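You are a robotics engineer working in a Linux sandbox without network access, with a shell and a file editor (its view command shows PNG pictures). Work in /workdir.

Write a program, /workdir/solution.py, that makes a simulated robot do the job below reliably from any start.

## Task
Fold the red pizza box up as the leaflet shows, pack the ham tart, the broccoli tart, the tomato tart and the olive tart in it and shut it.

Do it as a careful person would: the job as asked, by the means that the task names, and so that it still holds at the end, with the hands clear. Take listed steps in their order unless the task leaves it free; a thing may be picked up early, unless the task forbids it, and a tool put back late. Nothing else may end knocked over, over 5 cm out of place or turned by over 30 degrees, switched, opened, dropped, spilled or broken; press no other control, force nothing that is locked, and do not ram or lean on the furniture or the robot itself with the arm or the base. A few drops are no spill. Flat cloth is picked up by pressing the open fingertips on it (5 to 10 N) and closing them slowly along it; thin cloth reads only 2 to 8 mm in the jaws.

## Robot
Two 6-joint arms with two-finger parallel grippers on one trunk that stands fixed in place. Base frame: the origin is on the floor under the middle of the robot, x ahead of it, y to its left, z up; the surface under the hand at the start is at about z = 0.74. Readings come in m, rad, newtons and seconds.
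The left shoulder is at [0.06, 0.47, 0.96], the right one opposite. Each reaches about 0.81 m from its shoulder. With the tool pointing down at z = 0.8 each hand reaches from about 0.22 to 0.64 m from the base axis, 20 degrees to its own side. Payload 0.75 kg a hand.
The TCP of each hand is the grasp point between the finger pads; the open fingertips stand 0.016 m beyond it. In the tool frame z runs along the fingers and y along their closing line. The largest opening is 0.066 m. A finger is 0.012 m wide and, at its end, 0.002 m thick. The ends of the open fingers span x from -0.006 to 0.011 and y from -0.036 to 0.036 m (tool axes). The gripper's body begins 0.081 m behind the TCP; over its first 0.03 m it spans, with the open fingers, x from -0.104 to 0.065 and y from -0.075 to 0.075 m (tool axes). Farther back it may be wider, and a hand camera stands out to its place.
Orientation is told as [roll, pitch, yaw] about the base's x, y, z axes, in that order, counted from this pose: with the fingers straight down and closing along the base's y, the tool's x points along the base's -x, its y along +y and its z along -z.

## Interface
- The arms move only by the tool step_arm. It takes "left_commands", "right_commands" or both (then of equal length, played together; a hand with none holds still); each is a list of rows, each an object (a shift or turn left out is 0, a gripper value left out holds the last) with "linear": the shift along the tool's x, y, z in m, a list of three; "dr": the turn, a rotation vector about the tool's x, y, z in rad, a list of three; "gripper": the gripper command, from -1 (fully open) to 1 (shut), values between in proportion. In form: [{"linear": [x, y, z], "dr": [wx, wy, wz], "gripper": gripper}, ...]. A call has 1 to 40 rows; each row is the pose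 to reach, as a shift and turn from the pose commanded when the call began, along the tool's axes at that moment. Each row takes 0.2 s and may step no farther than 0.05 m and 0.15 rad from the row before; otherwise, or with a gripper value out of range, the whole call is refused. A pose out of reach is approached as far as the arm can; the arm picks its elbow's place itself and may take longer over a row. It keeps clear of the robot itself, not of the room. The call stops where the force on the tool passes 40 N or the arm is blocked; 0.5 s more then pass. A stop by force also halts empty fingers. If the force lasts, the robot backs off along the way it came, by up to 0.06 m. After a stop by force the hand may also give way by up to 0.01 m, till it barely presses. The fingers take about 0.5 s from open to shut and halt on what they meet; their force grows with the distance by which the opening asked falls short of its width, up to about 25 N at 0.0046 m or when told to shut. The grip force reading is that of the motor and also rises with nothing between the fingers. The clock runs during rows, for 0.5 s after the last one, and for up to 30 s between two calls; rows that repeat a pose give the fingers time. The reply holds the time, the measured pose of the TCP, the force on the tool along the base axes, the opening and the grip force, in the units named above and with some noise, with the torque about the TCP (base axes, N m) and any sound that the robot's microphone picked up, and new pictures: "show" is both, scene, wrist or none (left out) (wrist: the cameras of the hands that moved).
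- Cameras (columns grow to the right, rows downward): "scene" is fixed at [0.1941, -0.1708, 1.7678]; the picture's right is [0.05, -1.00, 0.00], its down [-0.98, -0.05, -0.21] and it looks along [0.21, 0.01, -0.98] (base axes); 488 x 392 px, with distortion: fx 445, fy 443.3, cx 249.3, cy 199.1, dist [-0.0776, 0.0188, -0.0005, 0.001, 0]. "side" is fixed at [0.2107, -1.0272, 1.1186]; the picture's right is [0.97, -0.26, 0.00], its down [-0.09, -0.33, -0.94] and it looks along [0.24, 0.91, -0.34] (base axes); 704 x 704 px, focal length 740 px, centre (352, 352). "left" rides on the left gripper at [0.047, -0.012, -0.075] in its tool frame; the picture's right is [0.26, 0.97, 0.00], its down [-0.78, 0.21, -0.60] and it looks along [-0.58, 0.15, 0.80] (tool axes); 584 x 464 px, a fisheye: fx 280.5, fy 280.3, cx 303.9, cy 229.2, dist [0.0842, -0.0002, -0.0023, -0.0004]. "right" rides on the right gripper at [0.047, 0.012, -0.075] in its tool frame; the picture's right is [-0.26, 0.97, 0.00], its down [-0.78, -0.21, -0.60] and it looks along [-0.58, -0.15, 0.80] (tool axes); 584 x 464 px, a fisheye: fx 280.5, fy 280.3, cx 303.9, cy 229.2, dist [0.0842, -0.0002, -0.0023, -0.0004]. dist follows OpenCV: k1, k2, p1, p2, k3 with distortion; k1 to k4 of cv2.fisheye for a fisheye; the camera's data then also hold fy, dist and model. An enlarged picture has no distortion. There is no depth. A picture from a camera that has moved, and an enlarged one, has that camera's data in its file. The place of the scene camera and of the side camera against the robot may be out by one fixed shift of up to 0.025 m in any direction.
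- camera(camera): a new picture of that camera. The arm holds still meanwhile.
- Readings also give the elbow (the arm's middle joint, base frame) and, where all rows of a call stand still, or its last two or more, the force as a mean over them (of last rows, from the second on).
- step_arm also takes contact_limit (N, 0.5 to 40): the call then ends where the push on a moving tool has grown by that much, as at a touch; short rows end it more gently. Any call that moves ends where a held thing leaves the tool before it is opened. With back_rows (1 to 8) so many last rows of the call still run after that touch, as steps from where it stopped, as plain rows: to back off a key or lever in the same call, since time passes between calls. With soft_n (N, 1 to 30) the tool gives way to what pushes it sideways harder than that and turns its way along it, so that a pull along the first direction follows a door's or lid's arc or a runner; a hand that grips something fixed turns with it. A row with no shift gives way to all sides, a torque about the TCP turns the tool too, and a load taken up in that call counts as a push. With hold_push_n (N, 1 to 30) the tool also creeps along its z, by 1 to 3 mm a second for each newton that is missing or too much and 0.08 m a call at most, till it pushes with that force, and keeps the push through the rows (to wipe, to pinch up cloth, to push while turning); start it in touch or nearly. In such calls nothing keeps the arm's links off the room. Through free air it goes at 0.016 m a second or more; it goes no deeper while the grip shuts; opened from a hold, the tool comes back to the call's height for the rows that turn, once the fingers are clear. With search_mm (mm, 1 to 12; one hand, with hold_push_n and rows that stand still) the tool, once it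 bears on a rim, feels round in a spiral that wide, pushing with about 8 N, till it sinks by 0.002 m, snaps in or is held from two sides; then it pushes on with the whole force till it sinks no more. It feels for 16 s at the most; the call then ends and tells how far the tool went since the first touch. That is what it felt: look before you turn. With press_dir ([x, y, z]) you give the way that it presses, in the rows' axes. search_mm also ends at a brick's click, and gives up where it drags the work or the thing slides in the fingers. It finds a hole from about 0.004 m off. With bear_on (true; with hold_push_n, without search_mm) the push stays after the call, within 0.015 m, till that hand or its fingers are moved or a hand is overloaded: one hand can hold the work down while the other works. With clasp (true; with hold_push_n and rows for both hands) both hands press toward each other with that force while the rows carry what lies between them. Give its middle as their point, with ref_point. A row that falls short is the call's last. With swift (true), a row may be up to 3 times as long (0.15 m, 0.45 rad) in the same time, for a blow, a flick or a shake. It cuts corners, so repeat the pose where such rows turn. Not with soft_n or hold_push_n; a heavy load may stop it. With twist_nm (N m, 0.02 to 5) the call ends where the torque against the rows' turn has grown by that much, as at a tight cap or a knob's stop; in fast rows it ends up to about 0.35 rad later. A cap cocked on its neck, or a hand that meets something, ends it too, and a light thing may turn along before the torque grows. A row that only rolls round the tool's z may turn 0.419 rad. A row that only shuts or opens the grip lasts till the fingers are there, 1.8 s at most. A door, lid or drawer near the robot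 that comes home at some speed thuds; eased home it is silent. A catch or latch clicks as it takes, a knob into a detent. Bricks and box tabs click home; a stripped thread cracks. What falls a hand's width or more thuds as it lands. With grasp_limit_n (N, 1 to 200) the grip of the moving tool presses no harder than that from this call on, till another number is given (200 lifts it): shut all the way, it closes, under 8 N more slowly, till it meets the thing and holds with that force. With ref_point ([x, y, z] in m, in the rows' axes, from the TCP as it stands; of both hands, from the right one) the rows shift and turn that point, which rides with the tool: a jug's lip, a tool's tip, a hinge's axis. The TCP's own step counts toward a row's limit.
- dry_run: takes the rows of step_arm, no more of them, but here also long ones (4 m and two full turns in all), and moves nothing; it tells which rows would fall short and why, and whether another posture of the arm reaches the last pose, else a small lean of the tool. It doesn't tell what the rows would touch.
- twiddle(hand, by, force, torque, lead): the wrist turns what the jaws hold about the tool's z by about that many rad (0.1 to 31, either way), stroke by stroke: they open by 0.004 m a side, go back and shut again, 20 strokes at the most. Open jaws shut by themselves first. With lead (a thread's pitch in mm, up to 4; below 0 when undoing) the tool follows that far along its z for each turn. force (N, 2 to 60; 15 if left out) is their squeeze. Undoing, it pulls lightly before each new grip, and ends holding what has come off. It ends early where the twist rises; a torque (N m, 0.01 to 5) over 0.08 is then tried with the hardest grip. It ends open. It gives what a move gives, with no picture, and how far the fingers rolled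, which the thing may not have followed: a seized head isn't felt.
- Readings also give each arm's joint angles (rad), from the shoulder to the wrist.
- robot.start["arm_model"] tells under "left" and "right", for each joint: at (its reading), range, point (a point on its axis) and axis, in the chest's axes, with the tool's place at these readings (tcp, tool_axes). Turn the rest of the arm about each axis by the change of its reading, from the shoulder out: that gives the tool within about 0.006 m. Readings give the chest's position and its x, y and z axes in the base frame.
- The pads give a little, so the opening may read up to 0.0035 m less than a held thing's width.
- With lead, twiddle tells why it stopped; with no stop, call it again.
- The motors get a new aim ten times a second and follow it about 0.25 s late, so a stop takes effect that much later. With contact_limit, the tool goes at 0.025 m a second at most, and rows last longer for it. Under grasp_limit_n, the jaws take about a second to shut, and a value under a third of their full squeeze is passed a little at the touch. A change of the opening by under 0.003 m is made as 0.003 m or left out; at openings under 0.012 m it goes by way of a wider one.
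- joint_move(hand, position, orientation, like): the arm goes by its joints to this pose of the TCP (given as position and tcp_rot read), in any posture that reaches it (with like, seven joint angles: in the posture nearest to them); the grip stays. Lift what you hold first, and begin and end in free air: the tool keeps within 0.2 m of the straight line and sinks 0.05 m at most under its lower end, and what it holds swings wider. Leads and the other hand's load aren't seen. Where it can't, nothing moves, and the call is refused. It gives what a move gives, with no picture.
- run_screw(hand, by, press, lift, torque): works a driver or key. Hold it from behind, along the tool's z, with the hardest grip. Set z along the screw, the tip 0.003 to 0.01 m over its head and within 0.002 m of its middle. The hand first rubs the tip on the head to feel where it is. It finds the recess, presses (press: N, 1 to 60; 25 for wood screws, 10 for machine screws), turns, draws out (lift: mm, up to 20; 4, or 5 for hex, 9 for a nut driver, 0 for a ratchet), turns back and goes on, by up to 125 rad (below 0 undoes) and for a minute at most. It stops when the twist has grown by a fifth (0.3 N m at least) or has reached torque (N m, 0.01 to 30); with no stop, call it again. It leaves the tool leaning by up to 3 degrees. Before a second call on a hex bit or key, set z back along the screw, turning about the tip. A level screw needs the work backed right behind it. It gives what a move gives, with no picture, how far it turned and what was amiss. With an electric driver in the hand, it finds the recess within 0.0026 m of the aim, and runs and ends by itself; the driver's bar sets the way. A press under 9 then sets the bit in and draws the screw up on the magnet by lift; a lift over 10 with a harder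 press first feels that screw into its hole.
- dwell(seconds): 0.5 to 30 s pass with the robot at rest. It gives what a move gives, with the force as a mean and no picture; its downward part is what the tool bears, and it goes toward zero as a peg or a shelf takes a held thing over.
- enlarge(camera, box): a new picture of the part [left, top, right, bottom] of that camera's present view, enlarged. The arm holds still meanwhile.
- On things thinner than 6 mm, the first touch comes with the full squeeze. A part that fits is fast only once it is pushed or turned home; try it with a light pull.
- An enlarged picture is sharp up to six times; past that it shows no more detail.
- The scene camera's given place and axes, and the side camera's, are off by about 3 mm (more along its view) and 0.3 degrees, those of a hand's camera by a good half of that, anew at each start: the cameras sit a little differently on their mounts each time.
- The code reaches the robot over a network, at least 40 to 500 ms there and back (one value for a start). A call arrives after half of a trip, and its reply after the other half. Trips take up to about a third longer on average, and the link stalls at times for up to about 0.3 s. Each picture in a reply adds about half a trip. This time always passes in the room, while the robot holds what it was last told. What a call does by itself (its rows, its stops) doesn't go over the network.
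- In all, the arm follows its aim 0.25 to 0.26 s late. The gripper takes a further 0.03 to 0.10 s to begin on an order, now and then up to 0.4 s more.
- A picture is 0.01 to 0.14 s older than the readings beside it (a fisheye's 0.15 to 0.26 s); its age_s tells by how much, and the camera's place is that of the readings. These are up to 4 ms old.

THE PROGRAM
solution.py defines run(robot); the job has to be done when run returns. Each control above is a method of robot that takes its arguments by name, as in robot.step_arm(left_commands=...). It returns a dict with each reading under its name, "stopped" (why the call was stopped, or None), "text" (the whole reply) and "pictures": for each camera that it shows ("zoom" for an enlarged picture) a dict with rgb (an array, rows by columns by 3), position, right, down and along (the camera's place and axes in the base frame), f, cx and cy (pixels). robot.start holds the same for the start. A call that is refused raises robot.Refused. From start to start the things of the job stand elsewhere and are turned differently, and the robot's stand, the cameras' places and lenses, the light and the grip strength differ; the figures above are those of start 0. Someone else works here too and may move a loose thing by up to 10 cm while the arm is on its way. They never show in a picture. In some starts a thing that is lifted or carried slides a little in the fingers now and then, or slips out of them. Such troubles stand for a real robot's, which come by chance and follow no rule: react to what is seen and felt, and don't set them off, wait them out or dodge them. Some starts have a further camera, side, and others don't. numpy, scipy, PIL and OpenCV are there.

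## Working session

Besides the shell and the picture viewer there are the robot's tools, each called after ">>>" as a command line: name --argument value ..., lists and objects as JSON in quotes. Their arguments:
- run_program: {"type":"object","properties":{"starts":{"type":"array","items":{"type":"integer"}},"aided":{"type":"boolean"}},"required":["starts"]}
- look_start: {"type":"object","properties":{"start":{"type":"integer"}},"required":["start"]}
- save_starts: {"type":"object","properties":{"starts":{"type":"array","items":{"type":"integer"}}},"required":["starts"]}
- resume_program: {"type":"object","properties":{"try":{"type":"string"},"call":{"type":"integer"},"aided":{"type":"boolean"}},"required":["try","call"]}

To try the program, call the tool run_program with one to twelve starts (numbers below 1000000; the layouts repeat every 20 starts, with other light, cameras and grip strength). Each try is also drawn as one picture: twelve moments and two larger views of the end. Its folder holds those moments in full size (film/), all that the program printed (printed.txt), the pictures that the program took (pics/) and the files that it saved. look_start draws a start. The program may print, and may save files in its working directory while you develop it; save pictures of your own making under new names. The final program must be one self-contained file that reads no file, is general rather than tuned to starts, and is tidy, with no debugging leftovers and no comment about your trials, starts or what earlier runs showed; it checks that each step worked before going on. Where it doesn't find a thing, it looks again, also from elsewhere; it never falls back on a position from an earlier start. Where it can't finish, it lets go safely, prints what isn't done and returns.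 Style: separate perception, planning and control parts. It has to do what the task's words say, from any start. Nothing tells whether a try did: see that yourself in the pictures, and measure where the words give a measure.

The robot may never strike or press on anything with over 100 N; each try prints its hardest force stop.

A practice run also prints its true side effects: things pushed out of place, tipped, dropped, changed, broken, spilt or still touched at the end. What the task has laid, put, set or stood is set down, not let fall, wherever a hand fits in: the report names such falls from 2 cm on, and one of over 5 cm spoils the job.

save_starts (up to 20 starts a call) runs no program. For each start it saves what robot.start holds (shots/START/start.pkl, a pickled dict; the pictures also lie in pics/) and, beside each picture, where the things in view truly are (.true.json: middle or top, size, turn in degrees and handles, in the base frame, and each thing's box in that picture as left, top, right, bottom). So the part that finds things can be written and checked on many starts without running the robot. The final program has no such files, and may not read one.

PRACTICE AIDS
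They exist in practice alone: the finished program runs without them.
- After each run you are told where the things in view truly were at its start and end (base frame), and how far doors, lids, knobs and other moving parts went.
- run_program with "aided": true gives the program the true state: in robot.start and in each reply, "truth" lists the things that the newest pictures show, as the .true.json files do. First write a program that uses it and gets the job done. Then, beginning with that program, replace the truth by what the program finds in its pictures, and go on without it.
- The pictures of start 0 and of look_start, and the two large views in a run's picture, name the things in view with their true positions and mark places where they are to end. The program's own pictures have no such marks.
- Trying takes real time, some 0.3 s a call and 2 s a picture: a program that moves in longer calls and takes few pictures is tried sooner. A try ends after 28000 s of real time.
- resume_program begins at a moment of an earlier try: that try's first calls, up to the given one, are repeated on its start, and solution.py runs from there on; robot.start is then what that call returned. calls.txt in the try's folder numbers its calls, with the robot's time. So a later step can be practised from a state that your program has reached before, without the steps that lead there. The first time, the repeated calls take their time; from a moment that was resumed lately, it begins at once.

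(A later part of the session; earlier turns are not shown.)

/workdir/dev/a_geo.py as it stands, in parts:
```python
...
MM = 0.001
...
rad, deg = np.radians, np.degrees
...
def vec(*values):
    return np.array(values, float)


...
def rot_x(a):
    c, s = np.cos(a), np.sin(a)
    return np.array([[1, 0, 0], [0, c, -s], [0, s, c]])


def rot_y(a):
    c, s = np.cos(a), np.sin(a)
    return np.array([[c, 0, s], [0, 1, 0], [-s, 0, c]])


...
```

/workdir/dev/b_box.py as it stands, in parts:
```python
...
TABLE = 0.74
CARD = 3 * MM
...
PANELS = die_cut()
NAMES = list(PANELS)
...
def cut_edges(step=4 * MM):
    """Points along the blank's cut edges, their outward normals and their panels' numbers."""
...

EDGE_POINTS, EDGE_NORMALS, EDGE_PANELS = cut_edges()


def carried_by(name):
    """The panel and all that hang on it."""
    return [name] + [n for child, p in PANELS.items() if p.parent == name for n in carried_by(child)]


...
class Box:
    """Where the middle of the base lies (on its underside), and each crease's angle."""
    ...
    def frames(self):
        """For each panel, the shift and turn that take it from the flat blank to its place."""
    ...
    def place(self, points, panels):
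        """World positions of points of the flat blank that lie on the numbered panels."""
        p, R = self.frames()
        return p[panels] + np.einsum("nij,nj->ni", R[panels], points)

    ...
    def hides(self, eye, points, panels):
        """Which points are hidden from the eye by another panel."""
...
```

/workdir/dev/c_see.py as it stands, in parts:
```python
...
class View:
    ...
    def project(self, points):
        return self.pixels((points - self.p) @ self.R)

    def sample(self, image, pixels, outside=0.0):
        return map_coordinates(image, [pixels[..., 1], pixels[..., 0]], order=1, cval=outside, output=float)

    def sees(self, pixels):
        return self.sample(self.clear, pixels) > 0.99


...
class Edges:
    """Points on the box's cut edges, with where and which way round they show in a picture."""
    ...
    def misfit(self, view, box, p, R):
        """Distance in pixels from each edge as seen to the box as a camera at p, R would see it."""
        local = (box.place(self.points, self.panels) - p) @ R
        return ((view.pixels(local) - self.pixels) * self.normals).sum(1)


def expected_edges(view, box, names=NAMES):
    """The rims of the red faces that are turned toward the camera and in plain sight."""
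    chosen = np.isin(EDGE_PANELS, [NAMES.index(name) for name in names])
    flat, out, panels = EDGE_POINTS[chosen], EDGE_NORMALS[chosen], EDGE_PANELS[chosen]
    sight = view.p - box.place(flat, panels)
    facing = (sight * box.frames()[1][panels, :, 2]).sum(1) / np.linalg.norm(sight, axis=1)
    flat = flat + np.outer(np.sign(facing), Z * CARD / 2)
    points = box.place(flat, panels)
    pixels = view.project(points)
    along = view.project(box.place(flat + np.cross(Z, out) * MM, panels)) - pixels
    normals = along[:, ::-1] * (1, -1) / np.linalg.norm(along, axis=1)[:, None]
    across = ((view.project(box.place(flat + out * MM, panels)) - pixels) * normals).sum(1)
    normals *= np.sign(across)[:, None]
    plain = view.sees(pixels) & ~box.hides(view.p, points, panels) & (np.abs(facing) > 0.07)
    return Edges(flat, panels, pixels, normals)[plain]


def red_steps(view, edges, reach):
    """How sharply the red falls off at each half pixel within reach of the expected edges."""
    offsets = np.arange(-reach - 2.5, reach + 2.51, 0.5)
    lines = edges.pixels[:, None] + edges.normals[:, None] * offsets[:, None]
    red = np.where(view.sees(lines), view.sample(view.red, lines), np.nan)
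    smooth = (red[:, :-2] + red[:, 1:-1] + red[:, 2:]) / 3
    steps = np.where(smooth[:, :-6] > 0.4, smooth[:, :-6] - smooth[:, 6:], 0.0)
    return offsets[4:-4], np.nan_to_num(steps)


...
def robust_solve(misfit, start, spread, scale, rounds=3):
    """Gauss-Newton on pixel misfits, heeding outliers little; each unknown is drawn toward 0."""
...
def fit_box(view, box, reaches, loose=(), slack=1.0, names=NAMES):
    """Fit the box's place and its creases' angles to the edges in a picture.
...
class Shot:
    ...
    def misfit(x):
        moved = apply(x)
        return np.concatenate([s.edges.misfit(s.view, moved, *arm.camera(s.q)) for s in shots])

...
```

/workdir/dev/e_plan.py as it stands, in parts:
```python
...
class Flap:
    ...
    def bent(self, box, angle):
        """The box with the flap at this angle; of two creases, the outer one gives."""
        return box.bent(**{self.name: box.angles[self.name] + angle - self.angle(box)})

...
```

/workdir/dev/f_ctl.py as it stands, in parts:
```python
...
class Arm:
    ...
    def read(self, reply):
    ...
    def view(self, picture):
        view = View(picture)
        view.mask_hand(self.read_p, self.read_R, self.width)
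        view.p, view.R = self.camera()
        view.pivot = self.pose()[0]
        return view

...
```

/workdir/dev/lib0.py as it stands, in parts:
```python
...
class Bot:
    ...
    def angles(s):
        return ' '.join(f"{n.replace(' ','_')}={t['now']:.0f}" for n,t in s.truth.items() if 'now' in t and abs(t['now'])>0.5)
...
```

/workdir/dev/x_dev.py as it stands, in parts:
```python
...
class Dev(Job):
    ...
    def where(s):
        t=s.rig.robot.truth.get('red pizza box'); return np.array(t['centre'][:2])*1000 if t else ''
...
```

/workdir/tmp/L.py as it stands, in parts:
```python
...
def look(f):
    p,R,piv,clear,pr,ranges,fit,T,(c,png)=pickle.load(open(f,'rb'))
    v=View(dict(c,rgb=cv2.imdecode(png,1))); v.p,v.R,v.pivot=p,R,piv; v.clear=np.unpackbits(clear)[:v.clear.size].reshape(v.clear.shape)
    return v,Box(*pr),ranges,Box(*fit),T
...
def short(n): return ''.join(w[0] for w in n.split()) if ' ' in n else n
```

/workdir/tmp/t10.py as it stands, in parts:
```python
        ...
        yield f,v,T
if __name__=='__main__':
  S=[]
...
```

```bash
cd /workdir && sed -n 290,540p dev/g_job.py; cat dev/x_dev.py dev/e25.py; cat tmp/L.py
```

```text
        rig.approach(arm, [around])
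        rig.move(arm, [touching], speed=0.005, hold=2)
        for part in np.array_split(squeeze, 3):
            rig.move(arm, list(part), speed=0.003, turn=0.03)
            self.log("straighten", arm.width * 1000, self.true(carried_by("front wall")))
        rig.move(arm, back, speed=0.012)

    def roll_over(self):
        """Tip the inner wall over the ears and clamp it against the front wall."""
        rig, arm = self.rig, self.right
        above, touching, *path = lock_path(self.box, 1)
        rig.travel(arm, above, TABLE + 0.14)
        rig.settle(arm)
        rig.move(arm, [touching], speed=0.01)
        for way in path:
            rig.move(arm, [way], speed=0.004)
            self.log("roll", (arm.pose()[0] - way.p) * 1000, arm.width * 1000, arm.force[2], self.true(carried_by("front wall") + ["left side"]), self.where())
        rig.move(arm, [path[-1].shifted(-Z * 3 * MM, force=-Z * 12)], speed=0.002, hold=2)
        rig.dwell(3)
        self.log("clamp", (arm.pose()[0] - way.p) * 1000, arm.width * 1000, arm.force[2], self.true(carried_by("front wall") + ["left side"]), self.where())
        self.box = self.box.bent(**{"front wall": rad(90), "wall top": rad(60), "inner wall": rad(120)},
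                                 **dict.fromkeys((*SIDES, *EARS[:2]), rad(88)))

    def press_tabs(self):
        """Press on the fold with the left hand, harder and harder, until both tabs click."""
        rig, arm = self.rig, self.left
        way = partial(fold_press, shoulder=arm.kin.shoulder)
        self.look(arm, replace(way(self.box, height=70 * MM), width=OPEN).shifted(Y * 50 * MM), {})
        rig.move(arm, [way(self.box, height=30 * MM)])
        rig.approach(arm, [way(self.box, height=8 * MM)], speed=0.006)
        rig.move(arm, [way(self.box), way(self.box, press=25)], speed=0.003)
        clicks = rig.clicks
        rig.move(self.right, [self.right.goal], hold=5, grasp_limit_n=12)
        for press in (32, 38, 44, 49):
            done = not rig.move(arm, [way(self.box, press=press)], hold=3) or rig.clicks >= clicks + 2
            self.log("press", press, (arm.pose()[0] - arm.goal.p) * 1000, arm.force[2], self.right.width * 1000, self.true(carried_by("front wall")))
            if done:
                break
        rig.move(arm, [way(self.box), way(self.box, height=30 * MM)], speed=0.01)

    def fold_lid_flaps(self):
        """The flap is left springy: pressing on the front wall from inside, it keeps the lid shut."""
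        self.fold_flap("left wing", rad(85), rad(152))
        self.fold_flap("right wing", rad(85), rad(152))
        self.fold_flap("flap", rad(47), rad(90))
        self.slide_box(0.385, -0.225, 0.095)

    def look_from_front(self, ranges):
        self.look(self.left, rim_press(self.box, -1, 90 * MM).shifted(Y * 80 * MM, width=OPEN), ranges)

    def raise_back(self):
        for _ in range(3):
            self.survey(FLAPS["flap"], best_stance(self.right, FLAPS["flap"], self.box)[0], {})
            with self.attempt():
                self.swing_lid_up()
            self.look_from_front({"back wall": rad((0, 70)), "lid": rad((-4, 40)), **self.near("flap", 12, 12)})
            if self.box.angles["back wall"] > rad(22):
                return
        raise Failure("the back wall won't stay up")

    def swing_lid_up(self):
        """The left hand holds the tray down while the right one lifts the lid by its flap."""
        rig, left, right, box = self.rig, self.left, self.right, self.box
        rig.travel(left, side_hold(box, 20 * MM, 80 * MM), TABLE + 0.13, hold=0)
        rig.approach(left, [side_hold(box, 20 * MM, 30 * MM)])
        rig.move(left, [side_hold(box, 20 * MM)], speed=0.01)
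        rig.move(left, [side_hold(box, 0.0)], hold=3)
        rig.move(left, [side_hold(box, 0.0, press=16)], hold=2)
        arc = [lid_at(box, a, min(a, 8), deg(box.angles["flap"]) - a / 6) for a in range(0, 91, 5)]
        sign = min((1, -1), key=lambda sign: strain(right, [flap_grip(b, sign, 0.0) for b in arc]))
        rig.travel(right, flap_grip(box, sign, 25 * MM, 50 * MM), TABLE + 0.12, hold=0)
        rig.approach(right, [flap_grip(box, sign, 25 * MM)])
        rig.move(right, [flap_grip(box, sign, 0.0)], hold=3)
        rig.move(right, [flap_grip(b, sign, 0.0) for b in arc], speed=0.015)
        rig.dwell(15)
        self.log("lifted", left.width * 1000, right.width * 1000, (right.pose()[0] - right.goal.p) * 1000, (left.pose()[0] - left.goal.p) * 1000, self.true(["back wall", "lid", "flap"]))
        rig.move(right, [flap_grip(lid_at(box, a, a / 5 - 8), sign, 0.0) for a in (80, 70, 60, 50)], speed=0.015, hold=0)
        rig.move(right, [flap_grip(lid_at(box, 50, 2), sign, 25 * MM, off) for off in (0, 0, 70 * MM)], speed=0.015)
        rig.move(left, [side_hold(box, 0.0), *[side_hold(box, 16 * MM, off) for off in (0, 0, 80 * MM)]], speed=0.02)
        self.box = lid_at(box, 36, 8)

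    # -- shutting -----------------------------------------------------------

    def shut_lid(self):
        self.use(self.left)
        self.look_from_front({**self.near("back wall", 10, 10), **self.near("lid", 10, 10)})
        for _ in range(3):
            with self.attempt():
                self.lower_lid()
                self.tuck_flap()
            self.park(self.right)
            self.look_from_front({"back wall": rad((30, 94)), "lid": rad((0, 100))})
            if self.box.angles["back wall"] + self.box.angles["lid"] > rad(175):
                return self.park(self.left)
        raise Failure("the lid won't stay shut")

    def lower_lid(self):
        """The left hand holds the tray down while the right one pushes the lid over from behind."""
        rig, left, right, box = self.rig, self.left, self.right, self.box
        rig.approach(left, [rim_press(box, -1, 10 * MM)], speed=0.03)
        rig.move(left, [rim_press(box, -1, 0, press) for press in (0, 10, 20)], speed=0.004)
        back, lid = deg(box.angles["back wall"]), deg(box.angles["lid"])
        behind = lid_fork(lid_at(box, back, lid - 6), 1, rad(64), 0.15)
        rig.travel(right, behind.shifted(-box.R @ Y * 0.08), TABLE + 0.26, hold=0)
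        rig.approach(right, [behind], speed=0.03)
        rig.move(right, [lid_fork(lid_at(box, max(a, back), max(b, lid)), 1, rad(64), lever, press=press)
                         for a, b, lever, press in ((55, 10, 0.14, 0), (68, 12, 0.1, 2), (80, 12, 0.07, 3))], speed=0.012)
        rig.move(right, [lid_straddle(lid_at(box, 90, max(a, lid)), 1, 4) for a in (16, 30, 45, 58)], speed=0.008)
        rig.move(left, [rim_press(box, -1), *[rim_press(box, -1, 4 * MM).shifted(box.R @ Y * off) for off in (0, 0.05)]],
                 speed=0.015)
        rig.move(right, [lid_straddle(lid_at(box, 90, 69), 1, 4)], speed=0.008)
        rig.settle(right)
        self.rep("69")

    def tuck_flap(self):
        """The left hand bends the flap in behind the front wall while the right one presses the lid home."""
        rig, left, right, box = self.rig, self.left, self.right, self.box
        out, rest = box.R @ Y, deg(box.angles["flap"])
        near = flap_tuck(lid_at(box, 90, 69, rest), -1, 20 * MM)
        rig.move(left, [near.shifted(out * 0.04), near], speed=0.015)
        rig.settle(left)
        for lid, flap, push, press, sink in ((69, rest, 0, 4, 0), (69, 65, 2, 4, 0), (69, 78, 4, 4, 0), (70, 90, 6, 4, 0),
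                                             (72, 97, 8, 4, 0), (74, 100, 12, 4, 0), (77, 99, 11, 7, 5), (80, 99, 10, 10, 5)):
            rig.play({left: [flap_tuck(lid_at(box, 90, lid, flap), -1, push=push).shifted(-Z * sink * MM)],
                      right: [lid_straddle(lid_at(box, 90, lid), 1, press, push + 3)]}, speed=0.005)
            self.rep(f"{lid} {flap:.0f}")
        tucked = flap_tuck(lid_at(box, 90, 80, 99), -1)
        rig.play({left: [tucked.shifted(out * 12 * MM)], right: [lid_straddle(lid_at(box, 90, 83), 1, 12)]})
        self.rep("83")
        rig.play({left: [tucked.shifted(out * 50 * MM)],
                  right: [lid_straddle(lid_at(box, 89, a), 1, 15) for a in (86, 89, 93)]}, speed=0.012)
        self.rep("93")
        rig.dwell(15)
        rig.move(right, [lid_straddle(lid_at(box, 89, 93), 1, 0).shifted(Z * 0.09 - out * 0.03)])
        self.box = lid_at(box, 89, 92, 88)

    # -- packing ------------------------------------------------------------

    def in_tray(self, tart):
        return np.abs((tart.top - self.box.p) @ self.box.R)[:2].max() < 85 * MM

    def note_tarts(self, view):
        """Remember the tarts in a picture, in place of older sightings of the same spots."""
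        seen = see_tarts(view)
        self.saw_tarts(view, seen)
        if len(seen) > 2 and np.isinf(self.table_end):
            self.table_end = np.median([tart.top[1] for tart in seen]) + 0.24
        self.tarts = seen + [old for old in self.tarts if all(np.linalg.norm(old.top - new.top) > 45 * MM for new in seen)]
        return seen

    def plan_pick(self, tart):
        """The arm to take a tart, its grip, and whether it can carry the tart straight into the box."""
        others = [other.top for other in self.tarts if np.linalg.norm(other.top - tart.top) > 45 * MM]
        grip, cost = best_tart_grip(self.right, tart.top, others, self.box, rad((0, 8, -8, -16)))
        if cost < 2.5:
            return self.right, grip, True
        plans = {arm: best_tart_grip(arm, tart.top, others, self.box) for arm in (self.left, self.right)}
        arm = min(plans, key=lambda arm: plans[arm][1])
        if plans[arm][1] > 100:
            raise Failure(f"the {tart.name} tart is out of reach")
        return arm, plans[arm][0], False

    def inspect(self, tart):
        """Hover over a tart, ready to take it; returns it as seen from there, or None if it is gone."""
        arm, grip, _ = self.plan_pick(tart)
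        self.rig.travel(self.use(arm), tart_grip(tart.top, *grip).shifted(Z * 60 * MM), HOVER + TIP)
        self.tarts = [other for other in self.tarts if other is not tart]
        near = [seen for seen in self.note_tarts(self.rig.picture(arm)) if np.linalg.norm(seen.top - tart.top) < 25 * MM]
        return near[0] if near else None

    def find_tart(self, name):
        """Look for a tart from one place after another; any on the side table beyond the group is not ours."""
        for doubtful in (False, True):
            for side, way in SURVEYS:
                arm = self.use(self.rig.arms[side])
                self.rig.travel(arm, way, way.p[2])
                for tart in self.note_tarts(self.rig.picture(arm)):
                    if (tart.name == name or doubtful and not self.in_tray(tart)) and tart.top[1] < self.table_end:
                        tart = self.inspect(tart)
                        if tart and tart.name == name:
                            return tart
        raise Failure(f"the {name} tart is nowhere to be seen")

    def relay_spot(self):
        """A bare place that both hands reach, at the height of a tart's top."""
        self.rig.travel(self.use(self.left), RELAY_SURVEY, RELAY_SURVEY.p[2])
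        view = self.rig.picture(self.left)
        self.note_tarts(view)

        def cost(spot):
            room = min([np.linalg.norm((tart.top - spot)[:2]) for tart in self.tarts] + [spot[1] - extent(self.box)[1][1]])
            reach = max(np.linalg.norm((spot - arm.kin.shoulder)[:2]) for arm in (self.left, self.right))
            return bareness(view, spot) + 30 * max(0.0, 0.085 - room) + 4 * max(0.0, reach - 0.57) + abs(spot[0] - 0.32)

        spot = min(RELAY_SPOTS, key=cost)
        on_slate = view.sample(view.yellow, view.project(spot + disc(20 * MM, 4 * MM))).mean() < 0.13
        return spot + Z * (TART_HEIGHT + SLATE * on_slate)

    def move_tart(self, tart, spot):
        """Take a tart lightly and set it down with its top at a spot; False if it was missed or lost."""
        rig = self.rig
        arm, (yaw, pitch), direct = self.plan_pick(tart)
        top = vec(*tart.top[:2], np.clip(tart.top[2], TABLE + TART_HEIGHT, TABLE + TART_HEIGHT + SLATE) - MM)
        take = tart_grip(top, yaw, pitch)
        others = [other.top for other in self.tarts if other is not tart]
        grip, _ = best_tart_grip(arm, spot, others, self.box, [0.0 if direct else pitch])
        put = tart_grip(spot - Z * 3 * MM, *grip, width=0.0)
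        rig.travel(self.use(arm), take.shifted(Z * 35 * MM), top[2] + 50 * MM)
        rig.settle(arm)
        held = rig.move(arm, [take], speed=0.008)
        if held:
            rig.move(arm, [replace(take, width=0.0)], hold=8, grasp_limit_n=TART_GRIP)
            held = arm.width > 1.5 * TART_RADIUS
        self.log("take", tart.name, arm.side, deg(yaw), deg(pitch), (arm.pose()[0] - take.p) * 1000, arm.width * 1000, arm.grip_force)
        if held:
            height = TABLE + TART_HEIGHT + (RIM + 12 * MM if direct or self.in_tray(tart) else 45 * MM)
            held = rig.travel(arm, put.shifted(Z * (height - put.p[2])), height) and arm.width > 1.5 * TART_RADIUS
        if held:
            rig.settle(arm)
            held = rig.move(arm, [put.shifted(Z * 12 * MM)], speed=0.014, hold=0) and rig.move(arm, [put], speed=0.004)
        self.log("put", held, (arm.pose()[0] - put.p) * 1000, arm.width * 1000)
        rig.move(arm, [replace(arm.goal, width=OPEN)], hold=3)
        rig.move(arm, [arm.goal.shifted(Z * 80 * MM)], speed=0.014, grasp_limit_n=200)
        self.tarts = [other for other in self.tarts if other is not tart]
        return held

    def pack_tart(self, name):
        """Bring a tart into the box, if need be by way of a place where the right hand can take it over."""
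        tart = None
        for _ in range(8):
            tart = tart or self.find_tart(name)
            if self.plan_pick(tart)[2]:
                others = [other.top for other in self.tarts if other is not tart]
                places = [self.box.at(*place, CARD + TART_HEIGHT) for place in TART_PLACES]
                spot = max(places, key=lambda place: min([np.linalg.norm(place - top) for top in others] + [56 * MM]))
            else:
                spot = self.relay_spot()
                tart = self.inspect(tart)
            if tart and self.move_tart(tart, spot):
                tart = self.inspect(Tart(spot, name, 0.0))
                if tart and self.in_tray(tart):
                    return
            else:
                tart = None
        raise Failure(f"the {name} tart could not be packed")


import pickle,base64,zlib,traceback
np.set_printoptions(precision=1, suppress=True, linewidth=160)
def LOG(*a):
    with open('log.txt','a') as f: print(*a,file=f)
    if Dev.loud: print(*a)
def short(n): return ''.join(w[0] for w in n.split()) if ' ' in n else n
class Counted:
    def __init__(s,robot,n=0): s.r=robot; s.n=n; s.start=robot.start; s.Refused=robot.Refused; s.truth={}; s.t=0
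    def __getattr__(s,k):
        def f(**a):
            r=getattr(s.r,k)(**a); s.n+=1; s.t=r.get('time',s.t)
            for t in r.get('truth') or []: s.truth[t['name'].replace('red pizza box ','').replace('lid wing','wing').replace('lid flap','flap')]=dict(t,n=s.n)
            ex=[l for l in r['text'].split('\n') if l and not l.startswith(('time:','left_','right_','chest','right joints','left joints','stops so far'))]
            if r.get('stopped') or any('heard' in l or 'sound' in l or 'short' in l or 'click' in l for l in ex): LOG('   !!',s.n,str(ex)[:130])
            return r
        return f
def fmt(x): return f'{x:.1f}' if isinstance(x,(float,np.floating)) else str(x)
class Dev(Job):
    cheat=1; loud=0
    def where(s):
        t=s.rig.robot.truth.get('red pizza box'); return np.array(t['centre'][:2])*1000 if t else ''
    def log(s,*a): LOG(*map(fmt,a))
    def now(s):
        R=s.rig.robot; return {n:t['now'] for n,t in R.truth.items() if n in PANELS and t['n']==R.n and 'now' in t}
    def true(s,names):
        T=s.now(); return 'T'+'+'.join(f"{T[n]:.0f}" if n in T else '?' for n in names)
    def rep(s,t):
        s.log(t,s.true(['back wall','lid','flap']),s.where(),'R',(s.right.pose()[0]-s.right.goal.p)*1000,'L',(s.left.pose()[0]-s.left.goal.p)*1000)
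    def see(s,view,ranges):
        R=s.rig.robot; T=s.now(); prior=s.box
        b=prior.bent(**{n:rad(a) for n,a in T.items()}); seen=fit_box(view,b,(20,12,6,3,2))
        if seen.share<.5:
            seen=max(seen,fit_box(view,search_box(view,b,b.heading+rad(np.arange(-45,46,3)),.1),(20,12,6,3,2)),key=lambda x:x.share)
        b=s.box=replace(seen.box,angles=b.angles)
        LOG(f"  saw#{R.n} n{len(seen.edges)} {seen.share:.2f}",b.p[:2]*1000,f"z{(b.p[2]-TABLE)*1000:.1f} h{deg(b.heading):.1f}",(b.p[:2]*1000-s.where()).round(),' '.join(f"{short(n)}:{T[n]:.0f}" if n in T else short(n)+'?' for n in NAMES[1:] if n in ranges or n in T and abs(T[n]-deg(prior.angles[n]))>3))
        s.dump(view,'look',(prior.p,prior.heading,prior.angles),ranges,(b.p,b.heading,b.angles),T)
    def dump(s,view,name,*more):
        pickle.dump((view.p,view.R,view.pivot,np.packbits(view.clear),*more,({k:x for k,x in view.lens.items() if k!='rgb'},cv2.imencode('.png',view.rgb)[1])),open(f'{name}{s.rig.robot.n:04d}.pkl','wb'))
    def saw_tarts(s,view,seen):
        R=s.rig.robot; T={n.split()[0]:t for n,t in R.truth.items() if n.endswith('tart')}; out=''
        for t in seen:
            d={n:t.top-q['centre']-Z*.011 for n,q in T.items()}; n=min(d,key=lambda n:np.linalg.norm(d[n])) if d else None
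            if n and np.linalg.norm(d[n])<.03:
                out+=f" {n[0]}{'' if n==t.name else '>'+t.name[0].upper()}{t.clarity*100:.0f}{(d[n]*1000).round().astype(int).tolist()}".replace(', ',',')
            else: out+=f' X{t.name[0]}{t.clarity*100:.0f}@{t.top[0]:.2f},{t.top[1]:.2f}'
        LOG(f'  tarts#{R.n}',out); s.dump(view,'tart',T)
    def zoom(s,P,half,c='side'):
        v=s.cams.get(c) or s.cams['scene']; c=c if c in s.cams else 'scene'; x,y=v.project(np.array(P)); H,W=v.lens['hw']; a=half*v.lens['f']/np.linalg.norm(P-v.p); b=a*H/W
        return s.rig.robot.enlarge(camera=c,box=[int(max(0,x-a)),int(max(0,y-b)),int(min(W,x+a)),int(min(H,y+b))])
    def save(s,name):
        R=s.rig.robot; s.rig.robot=None; rp=s.rig.reply; s.rig.reply=None
        pickle.dump((R.n,s.__dict__),open(f'ck_{R.n}.pkl','wb')); s.rig.robot=R; s.rig.reply=rp; LOG(f'## {name} call {R.n} t {R.t:.0f}')
    def do(s,first=0,last=99):
        for k,(name,step) in enumerate(s.steps()):
            if first<=k<=last:
                try: step()
                except Failure as e: print('FAIL',name,e,s.rig.robot.n); LOG('FAIL',name,e); return
                except Exception: print(traceback.format_exc()[-700:]); return
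                s.save(f'{k} {name}')
def begin(robot):
    import sys,types
    m=sys.modules['sol']=types.ModuleType('sol')
    for k,c in list(globals().items()):
        if isinstance(c,type) and c.__module__==__name__: c.__module__='sol'; setattr(m,k,c)
    if 'STATE' in globals():
        n,d=pickle.loads(zlib.decompress(base64.b64decode(STATE)))
        j=Dev.__new__(Dev); j.__dict__=d; j.rig.robot=Counted(robot,n); j.rig.reply=robot.start; return j
    j=Dev(Rig(Counted(robot))); j.cams={}
    for c in ('side','scene'):
        if c in robot.start['pictures']:
            v=View(robot.start['pictures'][c]); v.lens={k:x for k,x in v.lens.items() if k!='rgb'}; v.lens['hw']=v.rgb.shape[:2]; v.rgb=v.log=v.red=v.clear=v.yellow=None; j.cams[c]=v
    return j
def run(robot):
    begin(robot).do()
import glob,json,pickle,sys,time
exec(''.join(open(f).read() for f in sorted(glob.glob('/workdir/dev/[a-w]_*.py'))))
np.set_printoptions(precision=1, suppress=True, linewidth=160)
def load(p):
    d=json.load(open(p+'.json')); d['rgb']=cv2.imread(p+'.png')[...,::-1].copy(); return d
def draw(v,s,k=1):
    im=cv2.resize(v.rgb[...,::-1],None,fx=k,fy=k); m=cv2.resize(v.clear,None,fx=k,fy=k)
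    cv2.drawContours(im,cv2.findContours(m,cv2.RETR_LIST,cv2.CHAIN_APPROX_SIMPLE)[0],-1,(255,255,0))
    if s:
        for q in expected_edges(v,s.box).pixels: cv2.circle(im,(int((q[0]+.5)*k),int((q[1]+.5)*k)),1,(255,0,0),-1)
        for q in s.edges.pixels: cv2.circle(im,(int((q[0]+.5)*k),int((q[1]+.5)*k)),1,(0,255,0),-1)
    return im
def sheet(ims,cols):
    h,w=ims[0].shape[:2]; W=np.zeros((h*((len(ims)+cols-1)//cols),w*cols,3),np.uint8)
    for i,im in enumerate(ims): W[i//cols*h:i//cols*h+h,i%cols*w:i%cols*w+w]=cv2.resize(im,(w,h))
    cv2.imwrite('/workdir/tmp/a.png',W)
def truths(s):
    T={}
    for f in glob.glob(f'/workdir/shots/{s}/pics/*.true.json'):
        for t in json.load(open(f))['things']: T[t['name']]=t
    return T
def look(f):
    p,R,piv,clear,pr,ranges,fit,T,(c,png)=pickle.load(open(f,'rb'))
    v=View(dict(c,rgb=cv2.imdecode(png,1))); v.p,v.R,v.pivot=p,R,piv; v.clear=np.unpackbits(clear)[:v.clear.size].reshape(v.clear.shape)
    return v,Box(*pr),ranges,Box(*fit),T
def lk(r,s,n): return look(f'/workdir/runs/{r:03d}_start{s}/look{n:04d}.pkl')
def short(n): return ''.join(w[0] for w in n.split()) if ' ' in n else n
```

```bash
cd /workdir && cat > tmp/p1.py <<'EOF'
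OUTLINE_POINTS = [np.concatenate([np.linspace(a, b, 1 + int(np.linalg.norm(b - a) / (12 * MM)), endpoint=False)
                                  for a, b in zip(p.corners, np.roll(p.corners, -1, axis=0))]) for p in PANELS.values()]

def prep(view):
    view.card = np.float32(np.clip((view.red - 0.45) / 0.2, -1, 1) * view.clear)
    groove = cv2.morphologyEx(view.red, cv2.MORPH_BLACKHAT, cv2.getStructuringElement(cv2.MORPH_ELLIPSE, (13, 13)))
    view.cut = np.float32(np.clip((groove - 0.2) / 0.2, -0.6, 1.5) * view.clear)

def likeness(view, box, show=False):
    shifts, turns = box.frames()
    mask = np.zeros(view.red.shape, np.uint8)
    for p, R, points in zip(shifts, turns, OUTLINE_POINTS):
        face = points + Z * np.copysign(CARD / 2, (view.p - p) @ R[:, 2])
        cv2.fillPoly(mask, [np.round(16 * view.project(p + face @ R.T)).astype(np.int32)], 1, shift=4)
    R = turns[EDGE_PANELS]
    points = shifts[EDGE_PANELS] + np.einsum("nij,nj->ni", R, EDGE_POINTS)
    sight = view.p - points
    area = 4 * MM * CARD * view.lens["f"] ** 2 * np.einsum("ni,nij,nj->n", sight, R, EDGE_NORMALS) / np.linalg.norm(sight, axis=1) ** 3
    front = area > 0
    points, area = points[front], area[front]
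    area *= ~box.hides(view.p, points, EDGE_PANELS[front])
    cut = view.sample(view.cut, view.project(points))
    back = view.sample(mask, view.project(points))
    if show: return mask, view.project(points)[area*back>0]
    return cv2.mean(view.card, mask)[0] * cv2.countNonZero(mask) + 2 * (area * back * cut).sum()
EOF
cat > tmp/t20.py <<'EOF'
exec(open('/workdir/tmp/L.py').read()); exec(open('/workdir/tmp/p1.py').read())
for s in (1,3,8,13,16,29):
    fs=sorted(glob.glob(f'/workdir/runs/062_start{s}/look*.pkl')); I=[];O=[];C=[];N=[]
    for f in fs[::4]:
        v,pr,rg,fit,T=look(f); prep(v)
        m,px=likeness(v,fit,True)
        i=cv2.erode(m,np.ones((11,11)))*v.clear>0; o=(cv2.dilate(m,np.ones((61,61)))-cv2.dilate(m,np.ones((15,15))))*v.clear>0
        g=cv2.morphologyEx(v.red, cv2.MORPH_BLACKHAT, cv2.getStructuringElement(cv2.MORPH_ELLIPSE, (13, 13)))
        I.append(v.red[i][::7]);O.append(v.red[o][::7]);C.append(v.sample(g,px));N.append(g[i][::7])
    np.set_printoptions(precision=2)
    print(s,len(fs),'in',np.percentile(np.concatenate(I),(2,5,10,25,50,90)),'out',np.percentile(np.concatenate(O),(10,50,90,98)),'cut',np.percentile(np.concatenate(C),(10,25,50,90)),'noise',np.percentile(np.concatenate(N),(50,75,90)))
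t=time.time()
for k in range(50): likeness(v,fit)
print((time.time()-t)/50)
EOF
python3 tmp/t20.py
```

```text
1 13 in [0.49 0.55 0.59 0.65 0.71 0.79] out [-0.13 -0.07  0.09  1.  ] cut [0.   0.   0.05 0.4 ] noise [0.01 0.02 0.03]
3 67 in [0.43 0.55 0.58 0.63 0.67 0.77] out [-0.16 -0.11 -0.04  0.02] cut [0.   0.01 0.09 0.61] noise [0.02 0.04 0.06]
8 54 in [0.46 0.64 0.67 0.69 0.72 0.8 ] out [-0.17 -0.11 -0.05  0.  ] cut [0.   0.01 0.09 0.61] noise [0.01 0.02 0.04]
13 64 in [0.41 0.46 0.53 0.64 0.72 0.79] out [-0.22 -0.12 -0.03  0.04] cut [0.   0.   0.03 0.52] noise [0.01 0.02 0.03]
16 64 in [0.53 0.66 0.69 0.73 0.76 0.83] out [-0.13 -0.06  0.02  0.07] cut [0.   0.   0.08 0.65] noise [0.01 0.02 0.04]
29 68 in [0.64 0.69 0.71 0.74 0.77 0.86] out [-0.13 -0.08  0.03  0.12] cut [0.   0.01 0.08 0.64] noise [0.01 0.02 0.04]
0.001557164192199707
```

```bash
cd /workdir && sed -i 's/(view.red - 0.45) \/ 0.2/(view.red - 0.3) \/ 0.2/' tmp/p1.py && grep -n "saw#" runs/062_start13/log.txt | awk '{$1="";print}' | cut -c1-130 | sed 's/\[[^]]*\]//g' | tr -s ' ' | paste - - 
```

```text
 saw#36 n193 0.85 z0.1 h18.1 	 saw#48 n178 0.79 z0.3 h18.3 rs:16 rfe:0 rbe:0
 saw#57 n124 0.55 z0.4 h18.6 rs:28 rfe:0 rbe:0	 saw#69 n147 0.67 z0.5 h18.5 rs:37 rfe:0 rbe:0
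 saw#79 n121 0.60 z0.3 h18.4 rs:61 rfe:0 rbe:0	 saw#90 n118 0.67 z0.0 h18.7 rs:88 rfe:-14 rbe:-14
 saw#101 n164 0.69 z-0.2 h0.5 	 saw#103 n138 0.86 z0.1 h0.3 
 saw#115 n129 0.83 z0.4 h0.1 ls:17 lfe:0 lbe:0	 saw#127 n132 0.84 z0.1 h0.1 ls:29 lfe:0 lbe:0
 saw#139 n130 0.82 z0.0 h0.2 ls:39 lfe:0 lbe:0	 saw#148 n109 0.81 z0.0 h0.6 ls:64 lfe:0 lbe:0
 saw#160 n89 0.87 z0.4 h1.3 ls:89 lfe:-19 lbe:-19	 saw#171 n190 0.82 z-0.0 h-0.2 
 saw#173 n203 0.85 z0.4 h-0.3 ls:89 lfe:-19	 saw#184 n193 0.78 z-0.0 h-0.6 ls:89 lfe:41
 saw#196 n189 0.87 z0.3 h0.1 ls:87 lfe:81	 saw#198 n210 0.75 z0.3 h0.2 rs:87 rfe:-13
 saw#206 n182 0.68 z-0.0 h0.5 rs:88 rfe:46	 saw#218 n222 0.82 z0.0 h0.5 rs:86 rfe:84
 saw#220 n173 0.69 z0.2 h0.6 ls:87 lbe:-19	 saw#230 n163 0.66 z-0.2 h0.6 ls:89 lbe:43
 saw#240 n184 0.72 z0.0 h0.5 ls:87 lbe:79	 saw#242 n179 0.66 z-0.1 h0.5 rs:86 rbe:-14
 saw#253 n194 0.72 z0.4 h0.4 rs:88 rbe:44	 saw#265 n176 0.64 z0.3 h0.9 rs:86 rbe:81
 saw#267 n230 0.77 z-0.7 h1.1 	 saw#279 n216 0.72 z-0.6 h1.2 iw:8
 saw#291 n232 0.79 z-0.6 h1.6 iw:12	 saw#303 n215 0.72 z-0.4 h1.7 iw:18
 saw#315 n198 0.67 z-0.3 h1.9 iw:24	 saw#325 n183 0.61 z-0.4 h2.1 iw:30
 saw#336 n204 0.69 z-0.8 h2.5 iw:58	 saw#348 n193 0.63 z-1.5 h2.4 iw:93
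 saw#359 n196 0.76 z-1.3 h0.0 	 saw#361 n198 0.76 z-1.1 h0.1 
 saw#373 n216 0.77 z-1.8 h1.1 fw:14 iw:93 ls:86	 saw#385 n205 0.75 z-1.7 h1.5 fw:23 iw:94
 saw#397 n226 0.84 z-1.6 h1.6 fw:29 iw:93	 saw#407 n208 0.78 z-1.6 h1.7 fw:37 iw:93
 saw#419 n168 0.82 z-1.6 h1.8 fw:53 iw:89	 saw#430 n192 0.91 z-1.5 h0.1 ls:89 lfe:87
 saw#441 n241 0.78 z-1.7 h0.1 fw:52 wt:1 iw:48	 saw#458 n146 0.77 z-1.1 h0.5 
 saw#474 n163 0.85 z-1.6 h0.1 fw:90 wt:80 iw:100	 saw#485 n168 0.87 z-1.8 h0.1 wt:80 iw:100
 saw#487 n93 0.73 z-0.7 h0.0 	 saw#496 n109 0.87 z0.0 h-0.6 lw:20
 saw#508 n114 0.90 z0.2 h-1.2 lw:33	 saw#518 n75 0.82 z-0.0 h-2.5 lw:84
 saw#520 n103 0.97 z0.2 h-2.3 	 saw#531 n79 0.75 z0.9 h-2.1 rw:21
 saw#543 n74 0.68 z1.3 h-0.5 rw:28	 saw#555 n61 0.55 z1.4 h1.2 rw:38
 saw#565 n52 0.87 z0.8 h0.8 rw:91	 saw#567 n92 0.64 z0.4 h0.8 
 saw#576 n92 0.63 z0.8 h0.6 flap:21	 saw#585 n99 0.70 z0.9 h0.8 flap:33
 saw#597 n112 0.78 z1.0 h0.8 flap:53	 saw#608 n173 0.81 z-0.3 h0.2 
 saw#610 n103 0.72 z0.3 h0.2 	 saw#631 n213 0.85 z-0.4 h0.7 bw? lid:18 flap:48
 saw#782 n187 0.79 z-0.6 h-1.2 bw? lid:17	 saw#817 n76 0.92 z-0.8 h-0.9 wt:87 iw:92 bw? lid:94
```

```bash
cd /workdir && cat >> tmp/p1.py <<'EOF'

def scan(view, box, ranges, step=rad(2)):
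    for name, (low, high) in sorted(ranges.items(), key=lambda item: NAMES.index(item[0])):
        box = max((box.bent(**{name: a}) for a in np.arange(low, high, step)), key=partial(likeness, view))
    return box

def see_box(view, box, ranges):
    box = replace(box, p=vec(*box.p[:2], TABLE))
    moving = {n for name, (low, high) in ranges.items() if high - low > rad(35) for n in carried_by(name)}
    still = [name for name in NAMES if name not in moving]
    placed = fit_box(view, box, (20, 12, 6, 3), names=still).box
    box = replace(placed, angles=box.angles)
    for _ in range(2):
        box = scan(view, box, ranges)
        seen = fit_box(view, box, (5, 3, 2), loose=ranges)
        box = seen.box
    return seen
EOF
cat > tmp/t21.py <<'EOF'
import os; os.environ['OMP_NUM_THREADS']='1'; os.environ['OPENBLAS_NUM_THREADS']='1'
exec(open('/workdir/tmp/L.py').read())
if 'see_box' not in globals(): exec(open('/workdir/tmp/p1.py').read())
cv2.setNumThreads(1)
from multiprocessing import Pool
def one(f):
    v,pr,rg,fit,T=look(f)
    if 'prep' in globals(): prep(v)
    t=time.time(); s=see_box(v,pr,rg); t=time.time()-t; b=s.box
    e={n:(deg(b.angles[n])-T[n],T[n],deg(s.doubt.get(n,0))) for n in rg if n in T}
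    return f,(b.p-fit.p)[:2]*1000,deg(b.heading-fit.heading),e,s.share,len(s.edges),t,likeness(v,b)-likeness(v,fit)
if __name__=='__main__':
    fs=[f for a in sys.argv[1:] for f in sorted(glob.glob(f'/workdir/runs/{a}.pkl'))]
    with Pool(2) as P: out=P.map(one,fs,4)
    E={}; bad=0
    for f,dp,dh,e,sh,n,t,dl in out:
        for k,x in e.items(): E.setdefault(k,[]).append(x[0])
        if np.abs(dp).max()>2.5 or abs(dh)>1 or any(abs(x[0])>4 for x in e.values()):
            bad+=1
            if bad<45: print(f[18:-4].replace('start','').replace('look',''),dp,f'{dh:.1f} s{sh:.2f} n{n} dl{dl:.0f}',' '.join(f'{short(k)}:{x[1]:.0f}{x[0]:+.0f}~{x[2]:.0f}' for k,x in e.items() if abs(x[0])>2))
    print(bad,'bad of',len(out),'t',np.mean([o[6] for o in out]))
    print(' '.join(f'{short(k)}:{np.median(x):.1f}/{np.percentile(np.abs(x),90):.1f}' for k,x in E.items()))
EOF
time python3 tmp/t21.py '062_start13/look*' '062_start3/look*'
```

```text
13/0048 [ 0.1 -0.9] 0.0 s0.83 n181 dl21 rs:16-12~10 rfe:0-36~30 rbe:0+4~6
13/0057 [ 0.3 -0.3] -0.1 s0.56 n127 dl8 rfe:0-36~30
13/0069 [0.6 0.1] -0.1 s0.67 n148 dl78 rfe:0-36~30
13/0079 [ 0.3 -0.2] -0.1 s0.60 n120 dl206 rfe:0-36~30
13/0090 [ 0.4 -0.1] -0.1 s0.65 n108 dl574 rfe:-14-22~30
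13/0115 [-0.3 -0.1] -0.0 s0.83 n129 dl5 lbe:0-22~30
13/0127 [-0. -0.] 0.1 s0.84 n132 dl11 lbe:0-24~30
13/0139 [ 0. -0.] 0.1 s0.82 n131 dl3 lbe:0-36~30
13/0148 [ 0.6 -0.2] 0.1 s0.83 n118 dl32 lbe:0-36~30
13/0160 [ 0.1 -0.1] 0.1 s0.87 n88 dl-66 lbe:-19-17~30
13/0198 [ 0.1 -0. ] -0.0 s0.79 n221 dl-21 rfe:-13+6~30
13/0242 [-0.3 -0.4] -0.0 s0.69 n179 dl89 rbe:-14+12~30
13/0441 [-0.3  0.1] 0.1 s0.77 n240 dl167 fw:52+2~2 wt:1-4~17
13/0474 [-1.  -0.1] 0.3 s0.71 n149 dl-65 wt:80-19~15 iw:100-76~17
13/0496 [-1.4 -0.7] -0.1 s0.84 n105 dl128 lw:20-6~5
13/0531 [ 2.1 -0.7] -0.3 s0.81 n87 dl272 rw:21-9~6
13/0543 [ 3.5 -0.6] -0.6 s0.77 n81 dl215 rw:28-6~4
13/0555 [ 4.6 -1.5] -0.8 s0.58 n59 dl121 rw:38-5~3
13/0565 [ 3.1 -0.7] -0.5 s0.88 n53 dl224 
13/0576 [0.2 0.2] -0.2 s0.64 n93 dl75 flap:21-27~5
3/0049 [ 0.  -0.1] -0.0 s0.85 n199 dl21 rbe:0-34~30
3/0061 [0. 0.] -0.0 s0.84 n196 dl19 rbe:0-30~30
3/0073 [ 0.1 -0. ] -0.0 s0.82 n193 dl18 rbe:0-20~30
3/0085 [ 0. -0.] 0.0 s0.84 n197 dl11 rbe:0-20~30
3/0095 [ 0.8 -0.9] 0.0 s0.84 n191 dl206 rs:17-7~5 rfe:0+3~3 rbe:0-30~30
3/0107 [ 1.  -0.7] 0.1 s0.78 n177 dl55 rs:25-5~2 rbe:0-26~30
3/0130 [ 0.2 -0.2] -0.0 s0.84 n189 dl-57 rbe:0-18~30
3/0143 [ 0.2 -0.4] 0.0 s0.92 n208 dl-71 rbe:-24+6~30
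3/0168 [-0.2 -0.2] -0.0 s0.84 n132 dl-34 lbe:0-26~29
3/0177 [-0.2  0. ] -0.0 s0.84 n131 dl13 lbe:0-9~29
3/0189 [-0.1 -0. ] 0.0 s0.82 n126 dl-11 lbe:0-12~30
3/0198 [5.6 6.9] -7.9 s0.27 n33 dl-2442 ls:61+6~3 lfe:0-36~30 lbe:0-36~30
3/0208 [-0. -0.] -0.0 s0.91 n92 dl8 lbe:-16-20~30
3/0242 [ 0. -0.] -0.0 s0.96 n229 dl-759 rfe:-24-8~30
3/0501 [-0.8  0.9] 0.2 s0.79 n168 dl-501 wt:79-23~16 iw:100-71~18
3/0583 [0.  0.2] -0.0 s0.60 n61 dl-208 rw:32-6~6
3/0595 [56.6 13.6] -14.3 s0.07 n6 dl-1849 rw:34+13~30
3/0874 [-23.   84.6] 10.4 s0.26 n55 dl260 bw:16+16~24 lid:44+32~16
38 bad of 131 t 0.24070714448244518
rs:-1.1/4.1 rfe:-0.4/36.0 rbe:-0.1/30.0 ls:0.3/1.2 lfe:-0.4/1.5 lbe:-14.6/36.0 iw:-0.7/3.4 fw:-0.4/2.0 wt:-11.7/22.0 lw:-2.8/4.5 rw:-4.0/10.2 flap:0.1/10.8 lid:1.4/17.1 bw:16.3/16.3
real	0m17.793s
user	0m33.705s
sys	0m0.284s
```

```bash
cd /workdir && cp dev/c_see.py old/c_see_9.py && python3 - <<'EOF'
import re
s=open('dev/c_see.py').read()
a=s.index('def expected_edges'); b=s.index('def red_steps')
s=s[:a]+'''def silhouette(view, box):
    """The pixels that the box's red faces would cover."""
    mask = np.zeros(view.red.shape, np.uint8)
    for p, R, outline in zip(*box.frames(), FINE_OUTLINES):
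        face = outline + Z * np.copysign(CARD / 2, (view.p - p) @ R[:, 2])
        cv2.fillPoly(mask, [np.round(16 * view.project(p + face @ R.T)).astype(np.int32)], 1, shift=4)
    return mask


def expected_edges(view, box, names=NAMES):
    """The rims of the red faces that are in plain sight, where something not red shows beyond them."""
    chosen = np.isin(EDGE_PANELS, [NAMES.index(name) for name in names])
    flat, out, panels = EDGE_POINTS[chosen], EDGE_NORMALS[chosen], EDGE_PANELS[chosen]
    sight = np.einsum("ni,nij->nj", view.p - box.place(flat, panels), box.frames()[1][panels])
    distance = np.linalg.norm(sight, axis=1)
    facing = sight[:, 2] / distance
    flat = flat + np.outer(np.sign(facing), Z * CARD / 2)
    points = box.place(flat, panels)
    pixels = view.project(points)
    along = view.project(box.place(flat + np.cross(Z, out) * MM, panels)) - pixels
    normals = along[:, ::-1] * (1, -1) / np.linalg.norm(along, axis=1)[:, None]
    across = ((view.project(box.place(flat + out * MM, panels)) - pixels) * normals).sum(1)
    normals *= np.sign(across)[:, None]
    plain = view.sees(pixels) & ~box.hides(view.p, points, panels) & (np.abs(facing) > 0.07)
    cut_shows = (sight * out).sum(1) * CARD * view.lens["f"] / distance ** 2 > 1
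    plain &= cut_shows | (view.sample(silhouette(view, box), pixels + 3 * normals) < 0.5)
    return Edges(flat, panels, pixels, normals)[plain]


'''+s[b:]
open('dev/c_see.py','w').write(s)
s=open('dev/b_box.py').read()
s=s.replace('''EDGE_POINTS, EDGE_NORMALS, EDGE_PANELS = cut_edges()
''','''EDGE_POINTS, EDGE_NORMALS, EDGE_PANELS = cut_edges()
FINE_OUTLINES = [np.concatenate([np.linspace(a, b, 1 + int(np.linalg.norm(b - a) / (12 * MM)), endpoint=False)
                                 for a, b in zip(panel.corners, np.roll(panel.corners, -1, axis=0))])
                 for panel in PANELS.values()]
''')
open('dev/b_box.py','w').write(s)
EOF
cat > tmp/t22.py <<'EOF'
exec(open('/workdir/tmp/L.py').read())
# edge bias with true angles
for s in (1,3,8,13,16,29):
    fs=sorted(glob.glob(f'/workdir/runs/062_start{s}/look*.pkl')); B=[];S=[];RS={}
    for f in fs[:50:2]:
        v,pr,rg,fit,T=look(f); fit=replace(fit,p=vec(*fit.p[:2],TABLE))
        seen=fit_box(v,fit,(4,3,2)); e=seen.edges; S.append(seen.share)
        inner=v.sample(silhouette(v,fit),e.pixels+5*e.normals)>.5
        def mis(x):
            lean=rot_x(x[4])@rot_y(x[5])
            return e.misfit(v,Box(fit.p+x[:3],fit.heading+x[3],fit.angles),v.pivot+lean@(v.p-v.pivot),lean@v.R)+np.where(inner,x[7],x[6])
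        x,d=robust_solve(mis,np.zeros(8),vec(.03,.03,.005,.2,.02,.02,2,2),1.5)
        B.append((x[2]*1000,deg(x[4]),deg(x[5]),x[6],x[7],np.std(mis(x))))
    np.set_printoptions(precision=2); print(s,np.median(B,0),np.std(B,0),np.percentile(S,(0,10,50)))
EOF
python3 tmp/t22.py
```

```text
1 [ 0.67  0.31  0.06 -0.05 -0.3   0.27] [0.48 0.09 0.1  0.16 0.17 0.02] [0.72 0.81 0.96]
3 [-0.7   0.27  0.1  -0.09 -0.05  0.33] [1.13 0.13 0.2  0.26 0.3  0.09] [0.84 0.91 0.97]
8 [-0.51  0.3   0.06 -0.   -0.4   0.31] [1.45 0.18 0.21 0.2  0.22 0.07] [0.84 0.88 0.96]
13 [-0.34  0.2  -0.03 -0.21 -0.35  0.38] [0.77 0.22 0.25 0.22 0.25 0.09] [0.66 0.7  0.89]
16 [-0.94  0.12 -0.07 -0.09 -0.23  0.37] [0.99 0.16 0.29 0.28 0.23 0.09] [0.79 0.86 0.94]
29 [-0.61  0.13  0.08  0.05 -0.21  0.31] [1.02 0.08 0.23 0.32 0.24 0.11] [0.8  0.9  0.96]
```

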